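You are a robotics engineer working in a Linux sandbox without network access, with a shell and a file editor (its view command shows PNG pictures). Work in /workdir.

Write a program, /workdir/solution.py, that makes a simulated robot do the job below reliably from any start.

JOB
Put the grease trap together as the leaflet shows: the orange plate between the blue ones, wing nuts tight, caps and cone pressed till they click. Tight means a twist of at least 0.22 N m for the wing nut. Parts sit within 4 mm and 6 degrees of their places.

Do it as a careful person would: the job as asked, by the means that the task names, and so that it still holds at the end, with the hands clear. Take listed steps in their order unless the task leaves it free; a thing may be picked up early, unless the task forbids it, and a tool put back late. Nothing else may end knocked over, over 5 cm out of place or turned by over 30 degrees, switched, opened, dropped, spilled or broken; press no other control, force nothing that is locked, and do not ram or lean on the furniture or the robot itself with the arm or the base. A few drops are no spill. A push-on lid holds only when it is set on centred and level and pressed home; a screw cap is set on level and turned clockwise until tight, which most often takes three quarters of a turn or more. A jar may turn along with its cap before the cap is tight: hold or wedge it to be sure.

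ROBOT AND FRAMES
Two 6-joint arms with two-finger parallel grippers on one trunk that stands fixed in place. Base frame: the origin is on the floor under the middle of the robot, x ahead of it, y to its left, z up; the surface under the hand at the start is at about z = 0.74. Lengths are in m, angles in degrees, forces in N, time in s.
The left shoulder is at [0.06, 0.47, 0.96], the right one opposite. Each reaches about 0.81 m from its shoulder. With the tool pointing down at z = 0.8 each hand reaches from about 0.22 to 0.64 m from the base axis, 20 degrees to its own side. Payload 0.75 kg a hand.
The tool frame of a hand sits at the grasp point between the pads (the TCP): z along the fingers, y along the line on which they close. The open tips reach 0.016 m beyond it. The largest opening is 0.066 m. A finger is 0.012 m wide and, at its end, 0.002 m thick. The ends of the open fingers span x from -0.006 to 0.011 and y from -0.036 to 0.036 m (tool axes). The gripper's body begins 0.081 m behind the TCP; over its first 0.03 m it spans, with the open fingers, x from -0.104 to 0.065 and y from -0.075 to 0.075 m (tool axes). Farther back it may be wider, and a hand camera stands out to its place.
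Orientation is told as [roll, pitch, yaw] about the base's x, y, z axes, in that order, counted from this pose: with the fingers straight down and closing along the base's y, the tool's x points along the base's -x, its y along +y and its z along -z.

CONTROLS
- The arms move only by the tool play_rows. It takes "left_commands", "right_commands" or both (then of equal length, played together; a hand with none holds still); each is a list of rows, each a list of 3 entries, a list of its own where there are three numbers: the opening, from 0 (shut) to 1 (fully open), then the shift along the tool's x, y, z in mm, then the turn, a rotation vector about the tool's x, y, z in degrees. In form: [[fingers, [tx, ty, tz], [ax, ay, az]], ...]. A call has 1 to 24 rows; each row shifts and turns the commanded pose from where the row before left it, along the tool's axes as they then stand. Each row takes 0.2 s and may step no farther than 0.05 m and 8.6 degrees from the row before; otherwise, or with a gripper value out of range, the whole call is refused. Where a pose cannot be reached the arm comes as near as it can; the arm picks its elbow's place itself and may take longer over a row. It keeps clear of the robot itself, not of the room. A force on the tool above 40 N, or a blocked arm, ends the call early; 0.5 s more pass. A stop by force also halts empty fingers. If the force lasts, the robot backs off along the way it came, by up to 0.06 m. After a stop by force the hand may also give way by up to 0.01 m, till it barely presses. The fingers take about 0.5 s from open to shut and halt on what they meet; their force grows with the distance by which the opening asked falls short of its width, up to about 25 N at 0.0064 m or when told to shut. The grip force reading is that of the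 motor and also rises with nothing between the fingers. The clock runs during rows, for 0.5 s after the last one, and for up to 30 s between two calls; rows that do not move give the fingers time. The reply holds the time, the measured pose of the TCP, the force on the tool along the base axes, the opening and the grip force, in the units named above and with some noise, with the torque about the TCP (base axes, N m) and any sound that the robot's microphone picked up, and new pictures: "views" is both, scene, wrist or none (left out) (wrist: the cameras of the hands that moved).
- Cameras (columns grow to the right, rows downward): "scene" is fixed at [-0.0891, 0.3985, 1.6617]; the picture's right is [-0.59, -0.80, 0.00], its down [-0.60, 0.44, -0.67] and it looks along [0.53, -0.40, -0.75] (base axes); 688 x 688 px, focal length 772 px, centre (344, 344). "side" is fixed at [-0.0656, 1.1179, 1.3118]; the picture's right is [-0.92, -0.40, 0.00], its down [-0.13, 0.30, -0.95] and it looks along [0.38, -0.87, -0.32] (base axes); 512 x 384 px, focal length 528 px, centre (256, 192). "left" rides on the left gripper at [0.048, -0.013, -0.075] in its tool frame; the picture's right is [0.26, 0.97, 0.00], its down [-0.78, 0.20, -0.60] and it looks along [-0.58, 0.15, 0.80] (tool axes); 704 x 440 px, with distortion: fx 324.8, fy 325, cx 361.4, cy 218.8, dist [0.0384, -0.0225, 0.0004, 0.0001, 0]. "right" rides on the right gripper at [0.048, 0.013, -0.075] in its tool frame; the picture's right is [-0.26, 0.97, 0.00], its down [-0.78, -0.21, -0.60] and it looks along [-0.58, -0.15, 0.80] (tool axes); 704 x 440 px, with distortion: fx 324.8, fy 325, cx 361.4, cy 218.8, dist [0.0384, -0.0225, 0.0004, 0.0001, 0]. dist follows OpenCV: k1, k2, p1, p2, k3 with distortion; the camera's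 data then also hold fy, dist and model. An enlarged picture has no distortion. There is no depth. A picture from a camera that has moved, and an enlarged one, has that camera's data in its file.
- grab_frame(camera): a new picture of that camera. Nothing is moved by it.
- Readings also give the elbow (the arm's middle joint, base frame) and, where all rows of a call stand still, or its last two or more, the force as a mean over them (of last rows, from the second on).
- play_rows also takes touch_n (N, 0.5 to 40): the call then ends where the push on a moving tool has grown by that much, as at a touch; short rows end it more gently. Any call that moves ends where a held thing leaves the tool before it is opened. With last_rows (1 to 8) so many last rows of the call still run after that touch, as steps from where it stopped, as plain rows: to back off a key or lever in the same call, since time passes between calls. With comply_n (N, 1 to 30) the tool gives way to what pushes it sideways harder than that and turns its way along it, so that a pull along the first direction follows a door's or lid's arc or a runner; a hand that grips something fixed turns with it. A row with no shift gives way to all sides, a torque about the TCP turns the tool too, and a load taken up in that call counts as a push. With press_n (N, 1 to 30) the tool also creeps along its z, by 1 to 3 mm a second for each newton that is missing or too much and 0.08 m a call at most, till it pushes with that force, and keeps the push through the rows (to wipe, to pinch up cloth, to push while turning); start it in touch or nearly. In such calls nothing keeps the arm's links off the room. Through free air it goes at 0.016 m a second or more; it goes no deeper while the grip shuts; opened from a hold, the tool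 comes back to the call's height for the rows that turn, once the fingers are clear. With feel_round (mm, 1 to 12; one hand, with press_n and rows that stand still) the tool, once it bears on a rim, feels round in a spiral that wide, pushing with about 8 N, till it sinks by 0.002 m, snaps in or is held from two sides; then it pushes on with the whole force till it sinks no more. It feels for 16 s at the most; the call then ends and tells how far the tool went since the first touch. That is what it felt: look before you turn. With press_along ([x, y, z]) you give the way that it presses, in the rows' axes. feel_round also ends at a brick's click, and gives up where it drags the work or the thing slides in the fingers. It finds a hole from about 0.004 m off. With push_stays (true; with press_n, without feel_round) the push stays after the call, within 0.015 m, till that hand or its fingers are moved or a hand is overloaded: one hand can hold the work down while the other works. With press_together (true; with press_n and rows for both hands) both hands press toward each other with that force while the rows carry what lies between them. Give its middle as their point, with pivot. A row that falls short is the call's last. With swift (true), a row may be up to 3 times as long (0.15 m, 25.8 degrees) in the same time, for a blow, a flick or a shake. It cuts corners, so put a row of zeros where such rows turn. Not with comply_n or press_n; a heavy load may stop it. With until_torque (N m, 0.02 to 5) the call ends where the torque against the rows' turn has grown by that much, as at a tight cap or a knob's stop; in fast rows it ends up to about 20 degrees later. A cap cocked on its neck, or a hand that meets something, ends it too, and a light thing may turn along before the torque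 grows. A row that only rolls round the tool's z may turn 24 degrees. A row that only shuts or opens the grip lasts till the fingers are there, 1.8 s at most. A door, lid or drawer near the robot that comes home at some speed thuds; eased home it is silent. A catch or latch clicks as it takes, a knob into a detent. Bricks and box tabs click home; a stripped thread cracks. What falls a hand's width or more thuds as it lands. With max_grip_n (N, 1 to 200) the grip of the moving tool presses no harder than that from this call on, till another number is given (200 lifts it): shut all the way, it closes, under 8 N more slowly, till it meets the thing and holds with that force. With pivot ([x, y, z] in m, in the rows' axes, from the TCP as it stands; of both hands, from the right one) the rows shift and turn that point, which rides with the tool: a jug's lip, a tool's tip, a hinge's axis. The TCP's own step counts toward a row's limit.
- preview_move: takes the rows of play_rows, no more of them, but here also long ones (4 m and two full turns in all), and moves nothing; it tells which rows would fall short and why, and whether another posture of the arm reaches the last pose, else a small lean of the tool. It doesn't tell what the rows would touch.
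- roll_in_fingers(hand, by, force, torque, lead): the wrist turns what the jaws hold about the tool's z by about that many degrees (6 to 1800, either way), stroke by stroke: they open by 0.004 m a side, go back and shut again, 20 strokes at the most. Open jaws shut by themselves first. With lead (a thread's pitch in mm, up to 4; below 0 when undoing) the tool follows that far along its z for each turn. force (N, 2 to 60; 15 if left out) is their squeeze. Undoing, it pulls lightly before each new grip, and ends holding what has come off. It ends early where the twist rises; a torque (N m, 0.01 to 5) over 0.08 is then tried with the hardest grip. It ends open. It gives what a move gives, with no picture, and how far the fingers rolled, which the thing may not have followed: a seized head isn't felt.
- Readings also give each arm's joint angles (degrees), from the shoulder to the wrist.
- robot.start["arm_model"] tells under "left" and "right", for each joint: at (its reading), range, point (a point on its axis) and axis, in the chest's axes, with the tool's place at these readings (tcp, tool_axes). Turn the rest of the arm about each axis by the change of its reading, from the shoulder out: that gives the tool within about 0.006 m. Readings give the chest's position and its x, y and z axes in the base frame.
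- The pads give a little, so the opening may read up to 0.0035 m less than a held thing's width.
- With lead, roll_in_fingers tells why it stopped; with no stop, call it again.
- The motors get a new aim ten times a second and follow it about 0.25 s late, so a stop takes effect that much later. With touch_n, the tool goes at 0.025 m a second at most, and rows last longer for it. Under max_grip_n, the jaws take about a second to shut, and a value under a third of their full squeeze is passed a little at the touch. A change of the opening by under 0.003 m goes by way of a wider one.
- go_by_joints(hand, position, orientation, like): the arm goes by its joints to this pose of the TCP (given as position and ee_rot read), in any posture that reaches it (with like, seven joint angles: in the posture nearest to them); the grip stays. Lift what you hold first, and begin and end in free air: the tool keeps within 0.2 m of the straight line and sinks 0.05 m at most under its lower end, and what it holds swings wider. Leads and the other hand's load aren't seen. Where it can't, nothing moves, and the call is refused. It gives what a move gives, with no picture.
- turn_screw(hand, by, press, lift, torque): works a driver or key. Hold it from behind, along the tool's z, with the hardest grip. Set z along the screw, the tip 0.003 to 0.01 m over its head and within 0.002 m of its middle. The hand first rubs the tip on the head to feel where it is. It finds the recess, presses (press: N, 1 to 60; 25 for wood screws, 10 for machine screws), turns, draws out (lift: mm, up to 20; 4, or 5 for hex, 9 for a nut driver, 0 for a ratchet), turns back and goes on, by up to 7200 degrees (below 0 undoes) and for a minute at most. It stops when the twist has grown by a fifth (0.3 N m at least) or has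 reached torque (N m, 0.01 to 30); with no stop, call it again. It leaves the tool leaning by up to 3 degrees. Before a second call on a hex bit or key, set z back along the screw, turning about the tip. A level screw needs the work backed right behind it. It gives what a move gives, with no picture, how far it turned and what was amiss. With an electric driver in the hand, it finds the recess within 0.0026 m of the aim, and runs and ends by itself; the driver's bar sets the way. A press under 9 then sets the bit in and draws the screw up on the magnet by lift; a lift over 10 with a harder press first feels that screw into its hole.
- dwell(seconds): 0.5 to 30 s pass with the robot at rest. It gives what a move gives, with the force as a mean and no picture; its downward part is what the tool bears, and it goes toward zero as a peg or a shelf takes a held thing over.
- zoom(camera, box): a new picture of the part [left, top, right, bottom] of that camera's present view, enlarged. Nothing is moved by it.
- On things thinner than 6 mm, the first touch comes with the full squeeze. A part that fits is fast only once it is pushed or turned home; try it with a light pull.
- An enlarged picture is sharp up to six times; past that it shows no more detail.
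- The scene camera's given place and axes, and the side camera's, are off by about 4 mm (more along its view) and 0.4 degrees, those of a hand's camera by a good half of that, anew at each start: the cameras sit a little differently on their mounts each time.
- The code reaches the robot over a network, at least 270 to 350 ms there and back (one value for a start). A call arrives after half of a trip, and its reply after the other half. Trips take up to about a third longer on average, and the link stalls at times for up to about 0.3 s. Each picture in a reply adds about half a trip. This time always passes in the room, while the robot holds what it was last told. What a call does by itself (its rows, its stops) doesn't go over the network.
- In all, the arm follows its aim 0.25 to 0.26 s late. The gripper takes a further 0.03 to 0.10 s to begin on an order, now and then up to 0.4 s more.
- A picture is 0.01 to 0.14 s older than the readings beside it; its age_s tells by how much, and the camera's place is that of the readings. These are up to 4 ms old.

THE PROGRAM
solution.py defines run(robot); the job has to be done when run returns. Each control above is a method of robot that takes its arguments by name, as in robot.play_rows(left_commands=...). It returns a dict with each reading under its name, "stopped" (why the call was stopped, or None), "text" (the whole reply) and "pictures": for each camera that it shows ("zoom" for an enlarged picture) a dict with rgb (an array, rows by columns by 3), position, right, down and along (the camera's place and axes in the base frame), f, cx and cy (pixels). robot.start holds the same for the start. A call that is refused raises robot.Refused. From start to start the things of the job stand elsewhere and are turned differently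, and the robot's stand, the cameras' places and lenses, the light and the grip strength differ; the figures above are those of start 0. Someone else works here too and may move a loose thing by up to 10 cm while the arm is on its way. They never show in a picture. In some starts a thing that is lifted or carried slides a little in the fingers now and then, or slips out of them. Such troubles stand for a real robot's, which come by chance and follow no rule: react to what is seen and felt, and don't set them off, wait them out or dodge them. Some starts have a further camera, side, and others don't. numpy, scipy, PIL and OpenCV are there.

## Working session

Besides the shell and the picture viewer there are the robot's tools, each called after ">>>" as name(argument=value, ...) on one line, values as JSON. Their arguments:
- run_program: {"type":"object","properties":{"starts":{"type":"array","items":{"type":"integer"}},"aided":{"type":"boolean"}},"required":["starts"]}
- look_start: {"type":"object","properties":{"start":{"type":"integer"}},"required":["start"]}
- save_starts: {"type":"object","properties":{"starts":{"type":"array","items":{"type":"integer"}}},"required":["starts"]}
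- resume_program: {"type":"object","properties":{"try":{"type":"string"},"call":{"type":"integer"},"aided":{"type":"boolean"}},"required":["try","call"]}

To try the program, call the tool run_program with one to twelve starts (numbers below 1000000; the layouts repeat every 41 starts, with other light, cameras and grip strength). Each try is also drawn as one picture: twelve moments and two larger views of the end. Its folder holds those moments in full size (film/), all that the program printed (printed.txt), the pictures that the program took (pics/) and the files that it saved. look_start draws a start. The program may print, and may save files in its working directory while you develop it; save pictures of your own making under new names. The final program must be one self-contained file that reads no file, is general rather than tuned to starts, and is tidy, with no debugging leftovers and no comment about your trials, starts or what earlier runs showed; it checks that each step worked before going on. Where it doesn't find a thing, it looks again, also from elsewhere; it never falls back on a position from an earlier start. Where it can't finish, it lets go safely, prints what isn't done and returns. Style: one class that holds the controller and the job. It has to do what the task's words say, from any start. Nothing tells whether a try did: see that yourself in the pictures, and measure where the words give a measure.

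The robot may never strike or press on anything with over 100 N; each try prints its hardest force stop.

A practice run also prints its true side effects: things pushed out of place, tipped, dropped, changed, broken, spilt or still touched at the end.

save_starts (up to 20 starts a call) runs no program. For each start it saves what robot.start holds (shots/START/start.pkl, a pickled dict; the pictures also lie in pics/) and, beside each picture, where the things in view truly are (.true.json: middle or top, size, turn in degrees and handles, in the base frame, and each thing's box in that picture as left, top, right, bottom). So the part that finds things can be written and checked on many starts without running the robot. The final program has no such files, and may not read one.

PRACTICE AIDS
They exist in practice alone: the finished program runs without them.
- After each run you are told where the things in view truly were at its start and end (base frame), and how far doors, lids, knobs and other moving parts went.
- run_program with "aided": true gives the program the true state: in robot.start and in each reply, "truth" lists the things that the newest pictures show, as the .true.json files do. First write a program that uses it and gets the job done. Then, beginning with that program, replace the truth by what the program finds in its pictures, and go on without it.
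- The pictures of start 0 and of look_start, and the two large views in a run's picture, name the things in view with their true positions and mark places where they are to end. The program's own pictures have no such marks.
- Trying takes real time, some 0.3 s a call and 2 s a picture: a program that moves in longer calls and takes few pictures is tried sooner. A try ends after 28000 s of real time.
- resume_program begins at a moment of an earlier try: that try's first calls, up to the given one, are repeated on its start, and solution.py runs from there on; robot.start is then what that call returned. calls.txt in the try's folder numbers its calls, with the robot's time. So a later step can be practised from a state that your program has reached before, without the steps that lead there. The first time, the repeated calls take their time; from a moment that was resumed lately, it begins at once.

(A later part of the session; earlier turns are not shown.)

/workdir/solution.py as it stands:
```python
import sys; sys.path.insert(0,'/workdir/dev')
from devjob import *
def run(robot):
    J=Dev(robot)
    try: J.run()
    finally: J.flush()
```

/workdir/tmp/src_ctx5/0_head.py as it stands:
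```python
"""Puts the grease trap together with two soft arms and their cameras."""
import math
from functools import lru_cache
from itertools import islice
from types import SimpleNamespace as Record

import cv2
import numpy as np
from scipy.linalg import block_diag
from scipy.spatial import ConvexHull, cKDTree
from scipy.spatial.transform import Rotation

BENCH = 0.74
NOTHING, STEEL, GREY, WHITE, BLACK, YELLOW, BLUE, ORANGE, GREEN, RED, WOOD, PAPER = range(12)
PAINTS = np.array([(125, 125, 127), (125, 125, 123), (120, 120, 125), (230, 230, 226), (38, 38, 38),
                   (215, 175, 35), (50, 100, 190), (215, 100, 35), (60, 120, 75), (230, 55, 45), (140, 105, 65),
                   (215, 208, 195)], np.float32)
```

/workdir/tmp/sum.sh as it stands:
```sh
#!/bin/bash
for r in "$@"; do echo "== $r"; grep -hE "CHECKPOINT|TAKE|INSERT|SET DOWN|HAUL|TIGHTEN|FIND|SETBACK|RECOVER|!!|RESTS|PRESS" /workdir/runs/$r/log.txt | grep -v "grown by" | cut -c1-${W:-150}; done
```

```bash
cd /workdir && W=150 tmp/sum.sh 035_start64 035_start65 | grep -v CHECKPOINT | grep -E "==|FIND|SETB|!!|RESTS|PRESS|TAKE" | cut -c1-130
```

```text
== 035_start64
[2 t0 r5] FIND {'rack', 'vent', 'cap', 'pipe', 'baffle in', 'cone', 'nut out', 'tank', 'weir', 'lid', 'nut in', 'basket', 'baffle 
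[20 t22 r101] FIND bench [[-0.282, -0.602], [0.076, 0.693]]
[21 t60 r104] TAKE pipe right tilt 35 cost 2.0
[45 t123 r174] TAKE cap right tilt 10 cost 0.5
[65 t170 r227] TAKE nut in left tilt 10 cost 0.9
[91 t227 r287] TAKE nut out right tilt 0 cost 0.1
[113 t278 r338] TAKE cone right tilt 0 cost 0.1
[132 t316 r385] TAKE vent right tilt 0 cost 0.1
[191 t425 r500] TAKE basket left tilt 0 cost 0.1
[225 t487 r568] RESTS 0.1
[232 t498 r582] TAKE baffle in left tilt 10 cost 2.3
[273 t560 r663] RESTS -1.7
[279 t569 r674] TAKE baffle out left tilt 28 cost 1.8
[320 t632 r766] RESTS -1.2
[326 t641 r781] TAKE weir left tilt 20 cost 0.6
[362 t699 r873] RESTS -1.3
[368 t708 r888] TAKE pipe right tilt 10 cost 0.8
[389 t766 r955]   !! play_rows stopped in row 4 (right hand): it sank and bears again, or is held from two sides; the commanded po
[389 t766 r955] PRESS 9 height -0.6 clicked set() [-0.4  -0.6   2.9   0.03 -0.1   0.02]
[391 t767 r959] RESTS -1.8
[397 t778 r971] TAKE cap right tilt 0 cost 0.4
[424 t830 r1027]   !! play_rows None {'heard': 'snap'}
[424 t830 r1027] RESTS -0.8
[429 t837 r1034] TAKE lid right tilt 20 cost 1.0
[462 t899 r1107] RESTS 0.8
[468 t908 r1117] TAKE nut in left tilt 0 cost 2.0
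[492 t961 r1174]   !! play_rows stopped in row 4 (left hand): it sank and bears again, or is held from two sides; the commanded po
[492 t961 r1174] PRESS 5 height 8.3 clicked {'cap'} [-1.3  -0.2   0.6  -0.09 -0.21  0.01]
[494 t962 r1178] RESTS 8.1
[513 t1018 r1235] SETBACK the fingers missed the hub of the nut in
[522 t1038 r1254] SETBACK not where it was: nut in
[527 t1047 r1261] FIND {'nut in'}
[534 t1072 r1295] TAKE nut in left tilt 0 cost 1.3
[573 t1190 r1435]   !! play_rows stopped in row 11 (left hand): the torque grew by the amount asked; the commanded pose is now the
[585 t1209 r1459] TAKE nut out right tilt 0 cost 1.5
[608 t1262 r1521]   !! play_rows stopped in row 4 (right hand): it sank and bears again, or is held from two sides; the commanded 
[608 t1262 r1521] PRESS 5 height 7.3 clicked {'cap'} [-1.1  -1.2  -0.1   0.22 -0.05 -0.1 ]
[610 t1263 r1526] RESTS 7.4
[662 t1416 r1685]   !! play_rows stopped in row 11 (right hand): the torque grew by the amount asked; the commanded pose is now th
[676 t1438 r1716] TAKE cone right tilt 35 cost 2.0
[707 t1496 r1784]   !! play_rows None {'heard': 'snap'}
[707 t1496 r1784] RESTS 0.5
[712 t1505 r1794] TAKE vent right tilt 42 cost 6.2
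[741 t1564 r1867]   !! play_rows None {'heard': 'snap'}
[741 t1564 r1867] RESTS -2.1
== 035_start65
[2 t0 r5] FIND {'nut in', 'rack', 'lid', 'weir', 'baffle out', 'pipe', 'baffle in', 'cone', 'nut out', 'tank', 'cap', 'vent', 'bas
[50 t133 r183] FIND bench [[-0.28, -0.679], [0.076, 0.692]]
[51 t136 r186] TAKE basket left tilt 10 cost 0.3
[75 t189 r257] TAKE pipe left tilt 0 cost 0.0
[97 t240 r306] TAKE cap right tilt 20 cost 0.8
[119 t295 r366] TAKE nut in left tilt 42 cost 4.5
[147 t361 r432] TAKE cone right tilt 0 cost 0.0
[208 t496 r571] TAKE basket left tilt 0 cost 0.1
[243 t559 r643] RESTS 0.2
[249 t569 r656] TAKE baffle in left tilt 10 cost 2.5
[285 t626 r734] RESTS -1.1
[291 t636 r748] TAKE baffle out left tilt 28 cost 1.8
[328 t695 r840] RESTS -0.8
[334 t705 r854] TAKE weir left tilt 20 cost 0.6
[371 t765 r933] RESTS -1.0
[377 t775 r946] TAKE pipe left tilt 28 cost 5.1
[399 t844 r1024]   !! play_rows None {'the left tool went since the first touch': [0.0008, -0.0004, -0.0014]}
[399 t844 r1024] PRESS 9 height 18.8 clicked set() [ 4.5  -6.2   9.2  -0.14  0.09 -0.03]
[412 t864 r1060]   !! play_rows stopped in row 4 (left hand): it sank and bears again, or is held from two sides; the commanded po
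[412 t864 r1060] PRESS 9 height -2.1 clicked set() [ 0.7  -1.4   1.3  -0.01 -0.14  0.04]
[414 t866 r1065] RESTS -1.1
[420 t877 r1077] TAKE cap right tilt 0 cost 0.3
[450 t935 r1143]   !! play_rows None {'heard': 'snap'}
[450 t935 r1143] RESTS -0.4
[455 t944 r1150] TAKE lid right tilt 20 cost 1.0
[488 t1002 r1218] RESTS 2.2
[494 t1012 r1228] TAKE nut in left tilt 0 cost 1.5
[516 t1074 r1312]   !! play_rows None {'the left tool went since the first touch': [-0.0002, 0.0001, -0.0005]}
[516 t1074 r1312] PRESS 5 height 7.7 clicked {'cap'} [-0.4   6.7   7.1  -0.16 -0.24  0.02]
[518 t1075 r1318] RESTS 7.2
[575 t1247 r1509]   !! play_rows stopped in row 9 (left hand): the torque grew by the amount asked; the commanded pose is now the 
[589 t1270 r1541] TAKE nut out right tilt 0 cost 1.4
[610 t1324 r1601]   !! play_rows stopped in row 4 (right hand): it sank and bears again, or is held from two sides; the commanded 
[610 t1324 r1601] PRESS 5 height 8.5 clicked {'cap'} [-2.8  -2.9  -0.7   0.12 -0.33  0.01]
[612 t1324 r1605] RESTS 10.0
[666 t1495 r1783]   !! play_rows stopped in row 12 (right hand): the torque grew by the amount asked; the commanded pose is now th
[679 t1517 r1811] TAKE cone right tilt 35 cost 2.0
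[704 t1568 r1883]   !! play_rows None {'heard': 'snap'}
[704 t1568 r1883] RESTS 1.2
[709 t1576 r1895] TAKE vent right tilt 0 cost 1.0
[735 t1628 r1963]   !! play_rows None {'heard': 'snap'}
[735 t1628 r1963] RESTS -0.8
```

```bash
cd /workdir && ls && ls runs | tail -12 && wc -l src/*.py && cat dev/build.py
```

```text
dev
pics
runs
shots
solution.py
src
start0
tmp
029_start1
030_start1
031_start2
031_start3
032_start60
032_start61
033_start19
033_start20
034_start62
034_start63
035_start64
035_start65
    20 src/0_head.py
   107 src/a_geometry.py
   104 src/b_arm.py
    86 src/c_mesh.py
    70 src/d_parts.py
   210 src/e_vision.py
   186 src/e_where.py
   466 src/f_plan.py
   282 src/g_core.py
   104 src/h_look.py
   172 src/i_find.py
   164 src/j_handle.py
   216 src/k_fit.py
   124 src/l_job.py
     2 src/z_run.py
  2313 total
import sys; sys.path.insert(0,'/workdir/dev')
from lib import source
open('/workdir/solution.py','w').write(source())
```

```bash
cd /workdir && cat src/0_head.py src/a_geometry.py src/b_arm.py src/g_core.py
```

```text
"""Puts the grease trap together with two soft arms and their cameras."""
import math
import re
from functools import lru_cache
from itertools import islice, product
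from types import SimpleNamespace as Record

import cv2
import numpy as np
from scipy.linalg import block_diag
from scipy.spatial import ConvexHull, cKDTree
from scipy.spatial.transform import Rotation

BENCH = 0.74
NOTHING, STEEL, GREY, WHITE, BLACK, YELLOW, BLUE, ORANGE, GREEN, RED, WOOD, PAPER = range(12)
PAINTS = np.array([(125, 125, 127), (125, 125, 123), (120, 120, 125), (230, 230, 226), (38, 38, 38),
                   (215, 175, 35), (50, 100, 190), (215, 100, 35), (60, 120, 75), (230, 55, 45), (140, 105, 65),
                   (215, 208, 195)], np.float32)


# ---------------------------------------------------------------- rigid motions

def rx(deg):
    c, s = math.cos(math.radians(deg)), math.sin(math.radians(deg))
    return np.array([[1, 0, 0], [0, c, -s], [0, s, c]])


def ry(deg):
    c, s = math.cos(math.radians(deg)), math.sin(math.radians(deg))
    return np.array([[c, 0, s], [0, 1, 0], [-s, 0, c]])


def rz(deg):
    c, s = math.cos(math.radians(deg)), math.sin(math.radians(deg))
    return np.array([[c, -s, 0], [s, c, 0], [0, 0, 1]])


def frame(at=(0, 0, 0), axes=None):
    T = np.eye(4)
    T[:3, 3] = at
    if axes is not None:
        T[:3, :3] = axes
    return T


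def inv(T):
    return frame(-T[:3, :3].T @ T[:3, 3], T[:3, :3].T)


def apply(T, points):
    return np.asarray(points, float) @ T[:3, :3].T + T[:3, 3]


def shifted(T, by):
    return frame(T[:3, 3] + by, T[:3, :3])


def lifted(T, by):
    return shifted(T, [0, 0, by])


def distance(A, B):
    return float(np.linalg.norm(A[:3, 3] - B[:3, 3]))


def rotation(vector):
    return cv2.Rodrigues(np.asarray(vector, float))[0]


def turn_of(R):
    return Rotation.from_matrix(R).as_rotvec()


def twist(step, pivot):
    """The motion that shifts by step[:3] and turns by step[3:] (radians) about the pivot."""
    R = rotation(step[3:])
    return frame(pivot - R @ pivot + step[:3], R)


def difference(A, B):
    """The shift and turn (radians), in base axes, that bring B onto A."""
    return np.r_[A[:3, 3] - B[:3, 3], turn_of(A[:3, :3] @ B[:3, :3].T)]


def blend(A, B, share):
    return twist(difference(B, A) * share, A[:3, 3]) @ A


def eased(count):
    """Shares up to 1 that start and end gently."""
    return 0.5 - 0.5 * np.cos(np.pi * np.arange(1, count + 1) / count)


def rolled(pose, angle, step):
    """Poses that turn about their own z axis by the angle, in steps of that size at most."""
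    count = int(abs(angle) / step) + 1
    return [pose @ frame(axes=rz(angle * k / count)) for k in range(1, count + 1)]


def level_pose(seen, local):
    """The pose on the bench that brings two local points nearest to where they are seen."""
    seen, local = np.array(seen), np.array(local)
    turn = rz(np.degrees(math.atan2(*(seen[1] - seen[0])[1::-1]) - math.atan2(*(local[1] - local[0])[1::-1])))
    return frame([*(seen.mean(0) - turn @ local.mean(0))[:2], BENCH], turn)


def heading(T):
    return math.degrees(math.atan2(T[1, 0], T[0, 0]))


def lean_of(T):
    return math.degrees(math.acos(np.clip(T[2, 2], -1, 1)))


def wrap(deg, period=360.0):
    return (deg + period / 2) % period - period / 2


def spread(shift, turn):
    """Standard deviations of a pose (m, degrees; one number or one per axis) as a 6 x 6 root."""
    return np.diag(np.r_[np.broadcast_to(shift, 3), np.radians(np.broadcast_to(turn, 3))])


def carried(pose, pivot):
    """Turns a small shift and turn in a pose's own frame into one in base axes about the pivot."""
    R = pose[:3, :3]
    return np.block([[R, np.cross(np.eye(3), pose[:3, 3] - pivot) @ R], [np.zeros((3, 3)), R]])
# ---------------------------------------------------------------- the arms

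HANDS = ("left", "right")
SIDE = {"left": 1, "right": -1}
OTHER = {"left": "right", "right": "left"}
SHOULDER = {"left": np.array([0.06, 0.47, 0.96]), "right": np.array([0.06, -0.47, 0.96])}
UPPER_ARM, FOREARM, HAND_LENGTH, REACH, WIDEST = np.array([0.06, 0, 0.3]), 0.3, 0.1997, 0.597, 0.066
LIMITS = np.array([(-170, 170), (-100, 68), (4, 172), (-170, 170), (12, 123), (-171, 171)])
STIFFNESS = np.array([43, 265, 227, 10.4, 37, 10.4])
SLUGGISH, MOST_BIAS = np.array([0, 0, 0, 2.5, 0, 0]), np.array([0.45, 3, 3, 1.2, 1.8, 0.8])
DOWN = np.diag([-1.0, 1, -1])
FLANGE = ry(90)
LOCAL_ERROR = spread(0.0009, 0.28)


def chain(hand, q):
    """The tool's pose at these joint angles (degrees), and a point on and the direction of each axis."""
    waist = rz(q[0])
    upper = waist @ ry(q[1])
    fore = upper @ ry(q[2] - 90)
    wrung = fore @ rx(q[3])
    bent = wrung @ ry(q[4])
    shoulder = SHOULDER[hand]
    elbow = shoulder + upper @ UPPER_ARM
    wrist = elbow + fore[:, 0] * FOREARM
    return Record(tool=frame(wrist + bent[:, 0] * HAND_LENGTH, bent @ rx(q[5]) @ FLANGE), links=(upper, fore, wrung),
                  points=np.array([shoulder, shoulder, elbow, elbow, wrist, wrist]),
                  axes=np.array([waist[:, 2], upper[:, 1], fore[:, 1], fore[:, 0], bent[:, 1], bent[:, 0]]))


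def wrist_of(hand, tool):
    return tool[:3, 3] - tool[:3, 2] * HAND_LENGTH - SHOULDER[hand]


def joints_for(hand, tool):
    """Joint angles with the elbow up; the arm is stretched toward a pose that lies too far."""
    wrist, upper = wrist_of(hand, tool), np.linalg.norm(UPPER_ARM)
    bend = math.acos(np.clip((wrist @ wrist - upper ** 2 - FOREARM ** 2) / (2 * upper * FOREARM), -1, 1))
    crook = math.atan2(UPPER_ARM[0], UPPER_ARM[2])
    lift = (math.atan2(math.hypot(wrist[0], wrist[1]), wrist[2]) - crook
            - math.atan2(FOREARM * math.sin(bend), upper + FOREARM * math.cos(bend)))
    waist, lift, bend = np.degrees([math.atan2(wrist[1], wrist[0]), lift, bend + crook])
    M = (rz(waist) @ ry(lift + bend - 90)).T @ tool[:3, :3] @ FLANGE.T
    return np.r_[waist, lift, bend, np.degrees([math.atan2(M[1, 0], -M[2, 0]), math.acos(np.clip(M[0, 0], -1, 1)),
                                                math.atan2(M[0, 1], M[0, 2])])]


def travel_left(q):
    """How far (degrees) the joint that is nearest to its limit may still go."""
    return np.min(np.minimum(q - LIMITS[:, 0], LIMITS[:, 1] - q))


def jacobian(arm):
    return np.c_[np.cross(arm.axes, arm.tool[:3, 3] - arm.points), arm.axes].T


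def weight_torques(arm):
    """Rough torques (N m) that the arm's own weight puts on its joints."""
    masses = ((8, (arm.points[1] + arm.points[2]) / 2, 2), (7, (arm.points[2] + arm.points[4]) / 2, 3),
              (9, apply(arm.tool, [-0.015, 0, -0.1]), 6))
    return sum(np.sum(arm.axes * np.cross(at - arm.points, [0, 0, -weight]), 1) * (np.arange(6) < carried)
               for weight, at, carried in masses)


def attitude(azimuth, tilt=0.0):
    """Tool axes with the fingers closing level, across `azimuth`, and their tips swung out along it."""
    return rz(azimuth) @ ry(-tilt) @ DOWN


def drawn_in(hand, tool, reach=0.603):
    """The pose, drawn level toward the shoulder if it lies too far."""
    wrist = wrist_of(hand, tool)
    far, most = math.hypot(wrist[0], wrist[1]), math.sqrt(max(reach ** 2 - wrist[2] ** 2, 0.01))
    return shifted(tool, wrist * [1, 1, 0] * min(most / far - 1, 0))


def corners(x, y, z):
    return np.array([(a, b, c) for a in x for b in y for c in z]) / 1000


BLADE = np.vstack([corners((-27.5, 24.4), (7, 33), [-59]), corners((-1.3, 8.7), (0, 0.8), [16.5])])


def finger_pieces(opening):
    """Both fingers as convex pieces in the tool's frame: the blades first, then their roots."""
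    knuckle = np.vstack([corners([17.6 + 10 * math.cos(a)], (7, 27), [-48.8 + 10 * math.sin(a)])
                         for a in np.radians(np.arange(-30, 151, 30))])
    return [(piece + [0, opening / 2, 0]) * [1, k, 1]
            for piece in (BLADE, knuckle, corners((-28, 21.5), (7, 27), (-74, -48))) for k in (1, -1)]


def body_pieces(hand):
    """The gripper's rail, its two camera housings and its motor, in the tool's frame."""
    return [corners((-33, 33), (-75, 75), (-112, -78)), corners((-108, -30), (-26, 26), (-145, -85)),
            corners((28, 68), np.array([-35, 9]) * SIDE[hand], (-108, -66)), corners((-32, 32), (-34, 34), (-220, -110))]


def link_pieces(arm):
    """The upper arm and forearm as boxes in the base frame."""
    upper, fore, wrung = arm.links
    return [apply(frame(arm.points[1], upper), corners((-30, 30), (-55, 55), (-90, 330))),
            apply(frame(arm.points[2], upper), corners((-90, 30), (-55, 55), (-32, 32))),
            apply(frame(arm.points[2], fore), corners((-25, 200), (-52, 52), (-30, 30))),
            apply(frame(arm.points[4], wrung), corners((-120, 20), (-36, 36), (-28, 28)))]
# ---------------------------------------------------------------- the controller

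PATIENCE = 30


class Setback(Exception):
    """A step did not come off."""


class GreaseTrapJob:
    """The controller and the job.

    One Kalman filter holds the errors of the arms' readings and of the poses of the cameras and things.
    `tool` is where a hand truly is, `read` what its motors tell and `aim` what they were told.
    """

    def __init__(self, robot):
        self.robot = robot
        self.state, self.cov = np.zeros(0), np.zeros((0, 0))
        self.bodies, self.lenses, self.arms = {}, {}, {}
        for name, picture in robot.start["pictures"].items():
            self.lenses[name] = view_of(picture)
        for name in self.lenses.keys() - set(HANDS):
            self.add(name + " camera", self.lenses[name].pose, spread([0.004, 0.004, 0.007], 0.4))
        for hand in HANDS:
            read = self.read_pose(robot.start, hand)
            mount = inv(read) @ self.lenses[hand].pose
            errors = np.r_[np.radians([1, 1, 1, 2.2, 2.2, 2.2]), np.radians([0.08, 0.15, 0.6, 0.4]), 0.009, 0.006, 0.005]
            self.arms[hand] = Record(read=read, aim=read, bias=np.zeros(6), grip=1.0, adrift=True, mount=mount,
                                     rows=self.enrol(np.diag(errors)), local=self.enrol(LOCAL_ERROR),
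                                     mount_known=False, calibrated=False, parked=False)
            self.add(hand + " camera", mount, spread([0.0025, 0.0025, 0.003], 0.25), hand)
        self.take_readings(robot.start)
        for name in THINGS:
            self.add(name, UPRIGHT, FIND_ERROR)
        self.lost, self.fallen, self.refuted = set(THINGS), {}, []
        self.threaded, self.clicked, self.seated = set(), set(), set()
        self.bench, self.way, self.hauled, self.plan = None, None, False, None

    # ------------------------------------------------------------ the filter

    def enrol(self, root):
        """Adds unknowns to the filter and returns their rows."""
        n = len(self.state)
        self.state, self.cov = np.r_[self.state, np.zeros(len(root))], block_diag(self.cov, root @ root.T)
        return np.arange(n, len(self.state))

    def add(self, name, place, root, holder=None):
        """Enters a body afresh, at a place on its holder or in the room."""
        rows = self.bodies[name].rows if name in self.bodies else self.enrol(root)
        self.cov[rows], self.cov[:, rows] = 0, 0
        self.bodies[name] = Record(place=place, holder=holder, rows=rows)
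        self.doubt(name, root)

    def doubt(self, name, root):
        """Widens a body's uncertainty, along its own axes."""
        rows = self.bodies[name].rows
        self.cov[np.ix_(rows, rows)] += root @ root.T

    def arm_errors(self, hand, q):
        """Errors of the joint readings (degrees), and a further shift and turn of the tool."""
        arm = self.arms[hand]
        x = self.state[arm.rows]
        flex = np.r_[0, x[6:10], 0] * weight_torques(chain(hand, q))
        return np.degrees(x[:6] + flex), self.state[arm.local] + np.r_[x[10:], 0, 0, 0]

    def tool(self, hand):
        q = self.arms[hand].q
        offsets, rest = self.arm_errors(hand, q)
        pose = chain(hand, q + offsets).tool
        return twist(rest, pose[:3, 3]) @ pose

    def readings_for(self, hand, tool):
        offsets, rest = self.arm_errors(hand, joints_for(hand, tool))
        return joints_for(hand, twist(-rest, tool[:3, 3]) @ tool) - offsets

    def pose(self, name):
        if name in HANDS:
            return self.tool(name)
        body = self.bodies[name]
        return self.pose(body.holder) @ body.place if body.holder else body.place

    def layout(self):
        return {name: self.pose(name) for name in THINGS if not {name, self.bodies[name].holder} & self.lost}

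    def held_by(self, hand):
        return next((name for name in SEATS if self.bodies[name].holder == hand), None)

    def gain(self, name, pivot):
        """How the filter's unknowns shift and turn a hand or body about the pivot."""
        gain = np.zeros((6, len(self.state)))
        if name in HANDS:
            arm = self.arms[name]
            joints = chain(name, arm.q)
            J = jacobian(joints)
            gain[:, arm.rows] = np.c_[J, (J * weight_torques(joints))[:, 1:5], np.eye(6, 3)]
            gain[:, arm.local] = np.eye(6)
            return carried(frame(joints.tool[:3, 3]), pivot) @ gain
        if name is None:
            return gain
        gain[:, self.bodies[name].rows] = carried(self.pose(name), pivot)
        return gain + self.gain(self.bodies[name].holder, pivot)

    def learn(self, gain, prior, found):
        """The Kalman update for a fit of gain @ unknowns that began with this prior."""
        shared = self.cov @ gain.T
        self.state += shared @ np.linalg.solve(prior, found.step)
        self.cov -= shared @ np.linalg.solve(np.eye(6) + found.information @ prior, found.information) @ shared.T
        self.cov = (self.cov + self.cov.T) / 2
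        for body in self.bodies.values():
            body.place = body.place @ twist(self.state[body.rows], np.zeros(3))
            self.state[body.rows] = 0

    def hand_over(self, name, holder):
        """Lets a body ride on another holder from now on, or on none."""
        body, pose = self.bodies[name], self.pose(name)
        gain = self.gain(body.holder, pose[:3, 3]) - self.gain(holder, pose[:3, 3])
        change = np.eye(len(self.state))
        change[body.rows] += carried(pose, pose[:3, 3]).T @ gain
        self.cov = change @ self.cov @ change.T
        body.holder, body.place = holder, inv(self.pose(holder)) @ pose if holder else pose

    # ------------------------------------------------------------ talking to the robot

    @staticmethod
    def read_pose(reply, hand):
        return frame(reply[hand + "_position"],
                     Rotation.from_euler("xyz", reply[hand + "_ee_rot"], degrees=True).as_matrix() @ DOWN)

    def note_pose(self, hand, read):
        """Takes in a hand's new reading; what was learnt about its local error fades as it moves."""
        arm = self.arms[hand]
        step = difference(read, arm.read)
        keep = math.exp(-max(np.linalg.norm(step[:3]) / 0.15 + np.linalg.norm(step[3:]) / 1.2 - 0.005, 0))
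        self.state[arm.local] *= keep
        self.cov[arm.local] *= keep
        self.cov[:, arm.local] *= keep
        self.cov[np.ix_(arm.local, arm.local)] += (1 - keep ** 2) * LOCAL_ERROR ** 2
        arm.read, arm.q = read, joints_for(hand, read)

    def take_readings(self, reply):
        for hand, arm in self.arms.items():
            self.note_pose(hand, self.read_pose(reply, hand))
            arm.opening = reply[hand + "_opening"]
            arm.load = np.r_[reply[hand + "_wrist_force"], reply[hand + "_torque"]]

    def call(self, control, **arguments):
        try:
            reply = getattr(self.robot, control)(**arguments)
        except self.robot.Refused as refusal:
            raise Setback(f"{control} was refused: {refusal}") from None
        if "left_position" in reply:
            self.take_readings(reply)
        for sound in re.findall("snap|click|pop", str(reply.get("heard"))):
            self.note_sound(sound)
        return reply

    def note_sound(self, sound):
        """A click is the held part going home; a pop is the one nearest to a hand coming loose again."""
        if sound == "pop" and self.clicked:
            name = min(self.clicked, key=lambda n: min(distance(self.pose(n), self.tool(hand)) for hand in HANDS))
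            self.clicked.remove(name)
            self.seated.discard(name)
        elif sound != "pop" and self.plan and kind_of(self.plan.name).clicks:
            self.clicked.add(self.plan.name)

    def anchor(self, hand):
        """Ties the command, which a stop leaves unknown, to a known pose again."""
        arm = self.arms[hand]
        if arm.adrift:
            aim = drawn_in(hand, chain(hand, arm.q + arm.bias).tool)
            angles = Rotation.from_matrix(aim[:3, :3] @ DOWN).as_euler("xyz", degrees=True)
            self.call("go_by_joints", hand=hand, position=aim[:3, 3].tolist(), orientation=angles.tolist())
            arm.aim, arm.adrift = aim, False

    def rows_through(self, hand, aims):
        """Rows that take the command through these aims, each a pose or an opening."""
        arm, rows = self.arms[hand], []
        for aim in aims:
            if np.isscalar(aim):
                arm.grip = min(aim / WIDEST, 1.0)
                rows.append([arm.grip, [0, 0, 0], [0, 0, 0]])
                continue
            start, gap = arm.aim, difference(aim, arm.aim)
            rolls = np.allclose(aim[:3, 2:], start[:3, 2:], atol=1e-9)
            count = int(max(np.linalg.norm(gap[:3]) / 0.048, np.linalg.norm(gap[3:]) / (0.41 if rolls else 0.145))) + 1
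            for k in range(1, count + 1):
                pose = aim if k == count else blend(start, aim, k / count)
                step, arm.aim = inv(arm.aim) @ pose, pose
                rows.append([arm.grip, *np.round([step[:3, 3] * 1000, np.degrees(turn_of(step[:3, :3]))], 5).tolist()])
        return rows

    def play(self, aims, rest=0, **options):
        """Takes each hand's command through its list of aims; returns why that was cut short, or None."""
        rows = {hand: self.rows_through(hand, path) for hand, path in aims.items()}
        count = max(max(map(len, rows.values())) + rest, 1)
        for hand, own in rows.items():
            own += [[self.arms[hand].grip, [0, 0, 0], [0, 0, 0]]] * (count - len(own))
        for first in range(0, count, 24):
            reply = self.call("play_rows", **{hand + "_commands": own[first:first + 24] for hand, own in rows.items()},
                              **options)
            if reply["stopped"]:
                for hand in aims:
                    self.arms[hand].aim, self.arms[hand].adrift = self.arms[hand].read, True
                return reply["stopped"]
        return None

    def set_opening(self, opening, *hands):
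        if self.play({hand: [opening] for hand in hands}):
            for hand in hands:
                self.anchor(hand)

    # ------------------------------------------------------------ moving soft joints

    def friction(self, hand, q):
        """How far (degrees) each joint trails its command as it creeps."""
        weight = np.abs(weight_torques(chain(hand, q)))
        return np.array([0.1, 0.09 * weight[1] + 0.05, 0.06 * weight[2] + 0.12, 0.1, 0.12, 0.1])

    def aim_for(self, hand, pose):
        """The command under which a hand comes to rest at about this true pose."""
        return drawn_in(hand, chain(hand, self.readings_for(hand, pose) + self.arms[hand].bias).tool)

    def drive(self, paths, rest=1, free=True, push=None):
        """Runs hands through lists of true poses, a row for each, leading the joints by their lag.

        In free air it learns that lag anew. `push` is a force (N) for the hands to exert on the way.
        """
        aims, first, sense = {}, {}, {}
        for hand, poses in paths.items():
            arm = self.arms[hand]
            qs = np.array([arm.q] + [self.readings_for(hand, pose) for pose in poses])
            speeds = np.r_[qs[2:] - qs[:-2], np.zeros((1, 6))] / 2
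            aims[hand], first[hand], sense[hand] = [], arm.q, np.zeros(6)
            for before, q, speed in zip(qs, qs[1:], speeds):
                sense[hand] = np.clip(sense[hand] + (q - before) / 0.1, -1, 1)
                lead = arm.bias + sense[hand] * self.friction(hand, q) + speed * SLUGGISH
                if push is not None:
                    lead = lead + np.degrees(jacobian(chain(hand, q))[:3].T @ push / STIFFNESS)
                aims[hand].append(drawn_in(hand, chain(hand, q + lead).tool))
        stopped = self.play(aims, rest)
        if stopped:
            raise Setback(f"the move was stopped: {stopped}")
        for hand in paths if free else ():
            arm = self.arms[hand]
            friction, lag = self.friction(hand, arm.q), wrap(joints_for(hand, arm.aim) - arm.q)
            moving = (np.abs(sense[hand]) > 0.99) & (np.abs(arm.q - first[hand]) > 0.12)
            bias = np.where(moving, lag - sense[hand] * friction, np.clip(arm.bias, lag - friction, lag + friction))
            arm.bias = np.clip(arm.bias + 0.8 * (bias - arm.bias), -MOST_BIAS, MOST_BIAS)

    def glide(self, hand, goal, step=0.015, **options):
        """Moves a hand along a straight line, easing in and out."""
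        start = self.tool(hand)
        gap = difference(goal, start)
        count = int(max(np.linalg.norm(gap[:3]), np.linalg.norm(gap[3:]) * 0.2) * 1.5 / step) + 1
        self.drive({hand: [blend(start, goal, share) for share in eased(count)]}, **options)

    def settle(self, hand, goal, tolerance=0.0008, point=PAD):
        """Brings a hand to a pose, and corrects it till a point that rides on it is within the tolerance."""
        for _ in range(5):
            miss = apply(goal, point) - apply(self.tool(hand), point)
            if np.linalg.norm(miss * [1, 1, 0.5]) < tolerance:
                break
            self.glide(hand, goal)

    def travel(self, hand, goal):
        """Takes a hand and its load to a pose by a way that is clear, and high up while something is lost."""
        arm, held = self.arms[hand], self.held_by(hand)
        self.anchor(hand)
        load = [apply(self.bodies[held].place, shape_of(held).cloud)] if held else []
        legs = plan_route(without(self.layout(), held), hand, self.tool(hand), goal,
                          max(arm.opening, arm.grip * WIDEST), load, OVER_ALL if self.lost else BENCH, self.bench)
        if legs is None:
            raise Setback(f"there is no clear way for the {hand} hand")
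        poses = []
        for leg in legs:
            marks = eased(int(0.8 * len(leg)) + 1) * (len(leg) - 1.001)
            poses += [blend(leg[int(mark)], leg[int(mark) + 1], mark % 1) for mark in marks]
        arm.parked = False
        self.drive({hand: poses or [goal]}, rest=2)
        if held:
            self.doubt(held, self.slack_of(held) / 12)
```

```bash
cd /workdir && cat src/h_look.py src/i_find.py
```

```text
    # ------------------------------------------------------------ looking

    def robot_pieces(self, hand):
        arm, tool = self.arms[hand], self.tool(hand)
        return ([apply(tool, piece) for piece in finger_pieces(arm.opening) + body_pieces(hand)]
                + link_pieces(chain(hand, joints_for(hand, tool))))

    def lens(self, camera):
        """A camera's whole view as it now stands, with the robot blotted out."""
        view = Record(**vars(self.lenses[camera]))
        view.blind = np.zeros_like(view.blind)
        return self.place_view(view, camera)

    def place_view(self, view, camera):
        view.pose = self.pose(camera + " camera")
        for hand in HANDS:
            if hand == camera:
                blot(view, self.robot_pieces(hand)[:6], 4 if self.arms[hand].mount_known else 16)
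            else:
                blot(view, self.robot_pieces(hand), int(0.006 * view.f / distance(view.pose, self.tool(hand))) + 2)
        return view

    def picture(self, camera, points=None):
        """A new picture from a camera, enlarged round the points if there are any."""
        lens = self.lenses[camera]
        low, high = np.zeros(2), lens.size
        if points is not None:
            pixels = project(self.lens(camera), points)
            half = np.minimum(max(np.max(np.ptp(pixels, axis=0) / lens.size) / 2, 1 / 12), 0.5) * lens.size
            middle = np.clip((pixels.min(0) + pixels.max(0)) / 2, half, lens.size - half)
            low, high = middle - half, middle + half
        reply = self.call("zoom", camera=camera, box=[int(v) for v in (*low, *high)])
        view = view_of(reply["pictures"]["zoom"])
        if camera in HANDS:
            self.note_pose(camera, view.pose @ inv(self.arms[camera].mount))
            if not self.arms[camera].mount_known and self.arms[camera].opening > WIDEST - 0.001:
                self.arms[camera].mount_known = self.measure(view, camera, camera).good
        return self.place_view(view, camera)

    def measure(self, view, camera, name, slack=None):
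        """Fits a thing, or the camera's own open fingers, in a picture, and learns from a good fit.

        `slack` allows for the thing having moved; it is drawn on only if the thing isn't found without.
        """
        shape, pose = OPEN_FINGERS if name in HANDS else shape_of(name), self.pose(name)
        pivot = apply(pose, PAD if name in HANDS else shape.middle)
        view.pose = self.pose(camera + " camera")
        gain = self.gain(name, pivot) - self.gain(camera + " camera", pivot)
        others = [] if name in HANDS else [(shape_of(n), p) for n, p in without(self.layout(), name).items()]
        tries = []
        for root in [np.zeros((6, 6))] + ([] if slack is None else [slack]):
            extra = carried(pose, pivot) @ root
            prior = gain @ self.cov @ gain.T + SIGHT_ERROR ** 2 + extra @ extra.T
            found = fit([view], shape, pose, np.linalg.cholesky(prior), others, pivot)
            found.surprise = found.step @ np.linalg.solve(prior, found.step)
            found.good = found.count >= 30 and found.match > 0.45 and found.surprise < 36
            tries.append((found.good, found.match - 0.08 * len(tries), found, prior, root))
            if found.count < 30 or (found.good and found.match > 0.62):
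                break
        _, _, found, prior, root = max(tries, key=lambda one: one[:2])
        if found.good:
            if root.any():
                self.doubt(name, root)
            self.learn(gain, prior, found)
        return found

    def look(self, camera, *names, points=None, marks=("tank", "lid", "rack")):
        """Measures these things in a new picture, after the big ones that tell where the camera is."""
        view = self.picture(camera, points)
        marks = [name for name in marks if name not in names and name in self.layout()
                 and self.bodies[name].holder not in HANDS]
        return {name: self.measure(view, camera, name, self.slack_of(name) if name in names else None)
                for name in (*marks, *names)}

    def slack_of(self, name):
        """How a thing may have moved unnoticed: slid in the fingers, or been nudged."""
        body = self.bodies[name]
        if body.holder in HANDS:
            return carried(inv(body.place) @ frame(PAD), np.zeros(3)) @ SLIDE
        if name in self.threaded:
            return HUB_SLIP
        return None if name in self.seated else MISFIT if body.holder else NUDGE

    def check(self, camera, name):
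        """Measures a loose thing and those round it; one that is not in its place counts as lost."""
        layout = self.layout()
        near = [n for n in layout if n != name and not self.bodies[n].holder and distance(layout[n], layout[name]) < 0.14
                and n not in ("tank", "lid", "rack")]
        fits = self.look(camera, name, *near)
        holder = self.bodies[name].holder
        if fits[name].good:
            self.lost |= {n for n in near if fits[n].count > 60 and fits[n].match < 0.25}
        elif holder and any(found.good and holder in (n, self.bodies[n].holder) for n, found in fits.items()):
            self.mislay(name)
        else:
            self.lost.add(holder or name)
        if self.lost:
            raise Setback("not where it was: " + ", ".join(sorted(self.lost)))

    def corners_of(self, name, margin=0.01):
        return box_round(shape_of(name), self.pose(name), margin)

    def top_of(self, name):
        return apply(self.pose(name), shape_of(name).points)[:, 2].max()
    # ------------------------------------------------------------ finding things

    def viewpoints(self):
        """Names one camera after another, once it is ready to show the bench."""
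        for hand in HANDS:
            self.park(hand)
        yield from sorted(self.lenses.keys() - set(HANDS))
        for hand in HANDS[::-1]:
            for pose in LOOKOUTS[hand]:
                self.travel(hand, pose)
                yield hand
            self.park(hand)

    def figures(self, name):
        """A thing's shape with what rides on it, or may ride on it."""
        loads = [{n: body.place for n, body in self.bodies.items() if body.holder == name}]
        if name == "rack" and self.bench is None:
            loads = [dict(zip(np.array(RACKED)[order], RACK_SLOTS)) for order in ([0, 1, 2], [0, 2, 1])]
        for riders in loads:
            shape = joined((shape_of(name), UPRIGHT), *[(shape_of(n), place) for n, place in riders.items()])
            yield Record(shape=shape, riders=riders)

    def stand(self, name, pose, root):
        """Enters a thing as standing level on the bench near this pose."""
        self.add(name, frame([*pose[:2, 3], BENCH], rz(heading(pose))), root)

    def confirm(self, view, camera, name, figure, guess):
        """Enters a thing near a guess if an enlarged picture bears that out."""
        shape, others = figure.shape, [(shape_of(n), pose) for n, pose in self.layout().items()]
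        gain = self.gain(camera + " camera", guess[:3, 3])
        root = np.linalg.cholesky(gain @ self.cov @ gain.T + FIND_ERROR ** 2)
        rough = fit([view], shape, guess, root, others, rounds=2)
        if rough.match < 0.33:
            return False
        close = self.picture(camera, box_round(shape, rough.pose))
        ways = (0, 180) if name in ("tank", "lid") else (0,)
        best = max((fit([close], shape, frame(guess[:3, 3], rz(way) @ guess[:3, :3]), root, others) for way in ways),
                   key=lambda found: found.match)
        if best.match < 0.5 or best.count < 40:
            return False
        self.stand(name, best.pose, FIND_ERROR)
        for rider, place in figure.riders.items():
            self.add(rider, place, SEAT_ERROR, name)
        self.lost -= {name, *figure.riders}
        for own in (name, *figure.riders):
            self.measure(close, camera, own)
        return True

    def spot(self, view, camera, name):
        """Searches a picture for a lost thing, first round its last place."""
        view = Record(**vars(view) | {"pose": self.pose(camera + " camera"), "blind": view.blind.copy()})
        blot(view, [apply(pose, shape_of(n).points) for n, pose in self.layout().items()], 1)
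        last = self.pose(name)[:2, 3]
        for area in ([last + [[-0.13], [0.13]]] if self.bench is not None else []) + [WORK_AREA]:
            guesses = [(guess.score, guess.pose, figure) for figure in self.figures(name)
                       for guess in search(view, figure.shape, PERIODS.get(sort_of(name), 0), area, UPRIGHT)]
            for _, pose, figure in sorted(guesses, key=lambda g: -g[0])[:3]:
                if self.confirm(view, camera, name, figure, pose):
                    return True
        return False

    def landings(self, view, name, area):
        """Poses in which a fallen part may have come to rest: straight under where it fell, or tumbled."""
        shape, last, tank = shape_of(name), self.fallen[name], self.corners_of("tank")[:, :2]
        depth = apply(last, shape.points)[:, 2].min() - BENCH
        poses = [lifted(last, -down) for down in np.linspace(depth, 0, int(abs(depth) / 0.014) + 2)]
        rests = [(UPRIGHT, PERIODS.get(sort_of(name), 0))] + [(rest, 360) for rest in tumbled(name)]
        floors = [(area, 0)]
        if "lid" in self.seated or shape.radius > 0.06:
            floors.append((np.array([tank.min(0), tank.max(0)]), (RIM + LID * ("lid" in self.seated)) / 1000))
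        return poses + [guess.pose for within, height in floors for rest, period in rests
                        for guess in search(view, shape, period, within, lifted(rest, height), 2)]

    def hunt(self, camera, name):
        """Searches new pictures for a part that may lie anyhow, first near to where it fell."""
        shape, layout = shape_of(name), self.layout()
        others = [(shape_of(n), pose) for n, pose in layout.items()]

        def fitted(view, guess, rounds):
            pivot = apply(guess, shape.middle)
            gain = self.gain(camera + " camera", pivot)
            found = fit([view], shape, guess, np.linalg.cholesky(gain @ self.cov @ gain.T + FALL_ERROR ** 2), others, pivot, rounds)
            refuted = any(np.all(np.abs(difference(found.pose, pose)) < [0.012] * 3 + [0.3, 0.3, 4]) for pose in self.refuted)
            found.merit = found.match * min(found.count / 100, 3) ** 0.15 * (not refuted)
            return found

        self.fallen.setdefault(name, self.pose(name))
        whole = self.bench + [[0, 0], [0.15, 0]]
        for area in (np.clip(self.fallen[name][:2, 3] + [[-0.15], [0.15]], *whole), whole):
            view = self.picture(camera, corners(*area.T * 1000, (BENCH * 1000, BENCH * 1000 + 130)))
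            blot(view, [apply(pose, own.points) for own, pose in others if own.paints[0] == shape.paints[0]], 1)
            tables, best = paint_tables(view, shape.paints[:1]), None
            rough = [fitted(view, guess, 2) for guess in self.landings(view, name, area)]
            for found in rough:
                found.colour = likeness(view, tables, shape, found.pose, others)
            for guess in sorted(rough, key=lambda found: -found.merit * found.colour)[:4]:
                if guess.match > 0.33 and guess.colour > 0.35:
                    if best is None or distance(best.pose, guess.pose) > shape.radius:
                        close = self.picture(camera, box_round(shape, guess.pose, 0.02))
                    found = fitted(close, guess.pose, 3)
                    found.merit, found.view = found.merit * guess.colour, close
                    best = found if best is None or found.merit > best.merit else best
            if best and best.match > 0.5 and best.merit > 0:
                self.add(name, best.pose, carried(inv(frame(axes=best.pose[:3, :3])), np.zeros(3)) @ FALL_ERROR)
                self.lost.remove(name)
                self.measure(best.view, camera, name)
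                return

    def examine(self, name):
        """Takes a close look at a fallen part, which tells how it lies or that it isn't there."""
        middle = apply(self.pose(name), shape_of(name).middle)
        hand = min(HANDS, key=lambda hand: np.linalg.norm(middle - SHOULDER[hand]))
        self.clear_for(hand)
        pose = lookout_for(hand, middle)
        while clearance(self.layout(), hand, pose, WIDEST) < 0.02 and pose[2, 3] < 1.05:
            pose = drawn_in(hand, lifted(pose, 0.02), 0.58)
        self.travel(hand, pose)
        found, pose = self.look(hand, name)[name], self.pose(name)
        if found.count > 60 and not found.good:
            self.refuted.append(pose)
            self.lost.add(name)
            raise Setback(f"that wasn't the {name}")
        if lean_of(pose) < 7 and abs(pose[2, 3] - BENCH) < 0.003:
            self.stand(name, pose, SET_ERROR)

    def find_lost(self):
        """Looks for all that is lost, from one viewpoint after another."""
        sought = sorted(self.lost)
        for camera in self.viewpoints():
            view = self.picture(camera)
            for name in self.layout():
                if name in ("tank", "lid", "rack"):
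                    self.measure(view, camera, name)
            for name in THINGS:
                if name in self.lost and name not in self.fallen and not self.bodies[name].holder:
                    self.spot(view, camera, name)
                if name in self.lost and name in SEATS and self.bench is not None:
                    self.hunt(camera, name)
            if not self.lost:
                break
        else:
            raise Setback("these can't be found: " + ", ".join(sorted(self.lost)))
        for name in sought:
            if name in self.fallen:
                self.examine(name)

    def find_bench(self):
        """The part of the bench that is in front of the tank's back; a hand looks where the scene camera's view ends."""
        for hand in HANDS:
            self.park(hand)
        view, things = self.picture("scene"), [apply(pose, shape_of(name).points) for name, pose in self.layout().items()]
        feet = np.vstack([points[points[:, 2] < BENCH + 0.003, :2] for points in things])
        area = np.array([feet.min(0), [self.corners_of("tank", 0)[:, 0].max(), feet[:, 1].max()]])
        bench = area.copy()
        bench[0, 0] = bench_edge(view, things, area, 0, -1)[0]
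        for hand, side in SIDE.items():
            edge, ends = bench_edge(view, things, area, 1, side)
            if not ends:
                self.calibrate(hand, LOOKOUTS[hand][1])
                edge = side * max(side * edge, side * bench_edge(self.picture(hand), things, area, 1, side)[0] - 0.015)
            bench[int(side > 0), 1] = edge
        return bench

    def survey(self):
        """Finds the things and the bench's edges, and allots the nuts to the studs."""
        for hand in HANDS:
            self.picture(hand)
        self.find_lost()
        near = SHOULDER[hand_at(IN_END, self.pose("tank"))]
        if np.subtract(*[np.linalg.norm(self.pose(nut)[:3, 3] - near) for nut in NUTS]) > 0:
            self.bodies["nut in"], self.bodies["nut out"] = self.bodies["nut out"], self.bodies["nut in"]
        self.bench = self.find_bench()
```

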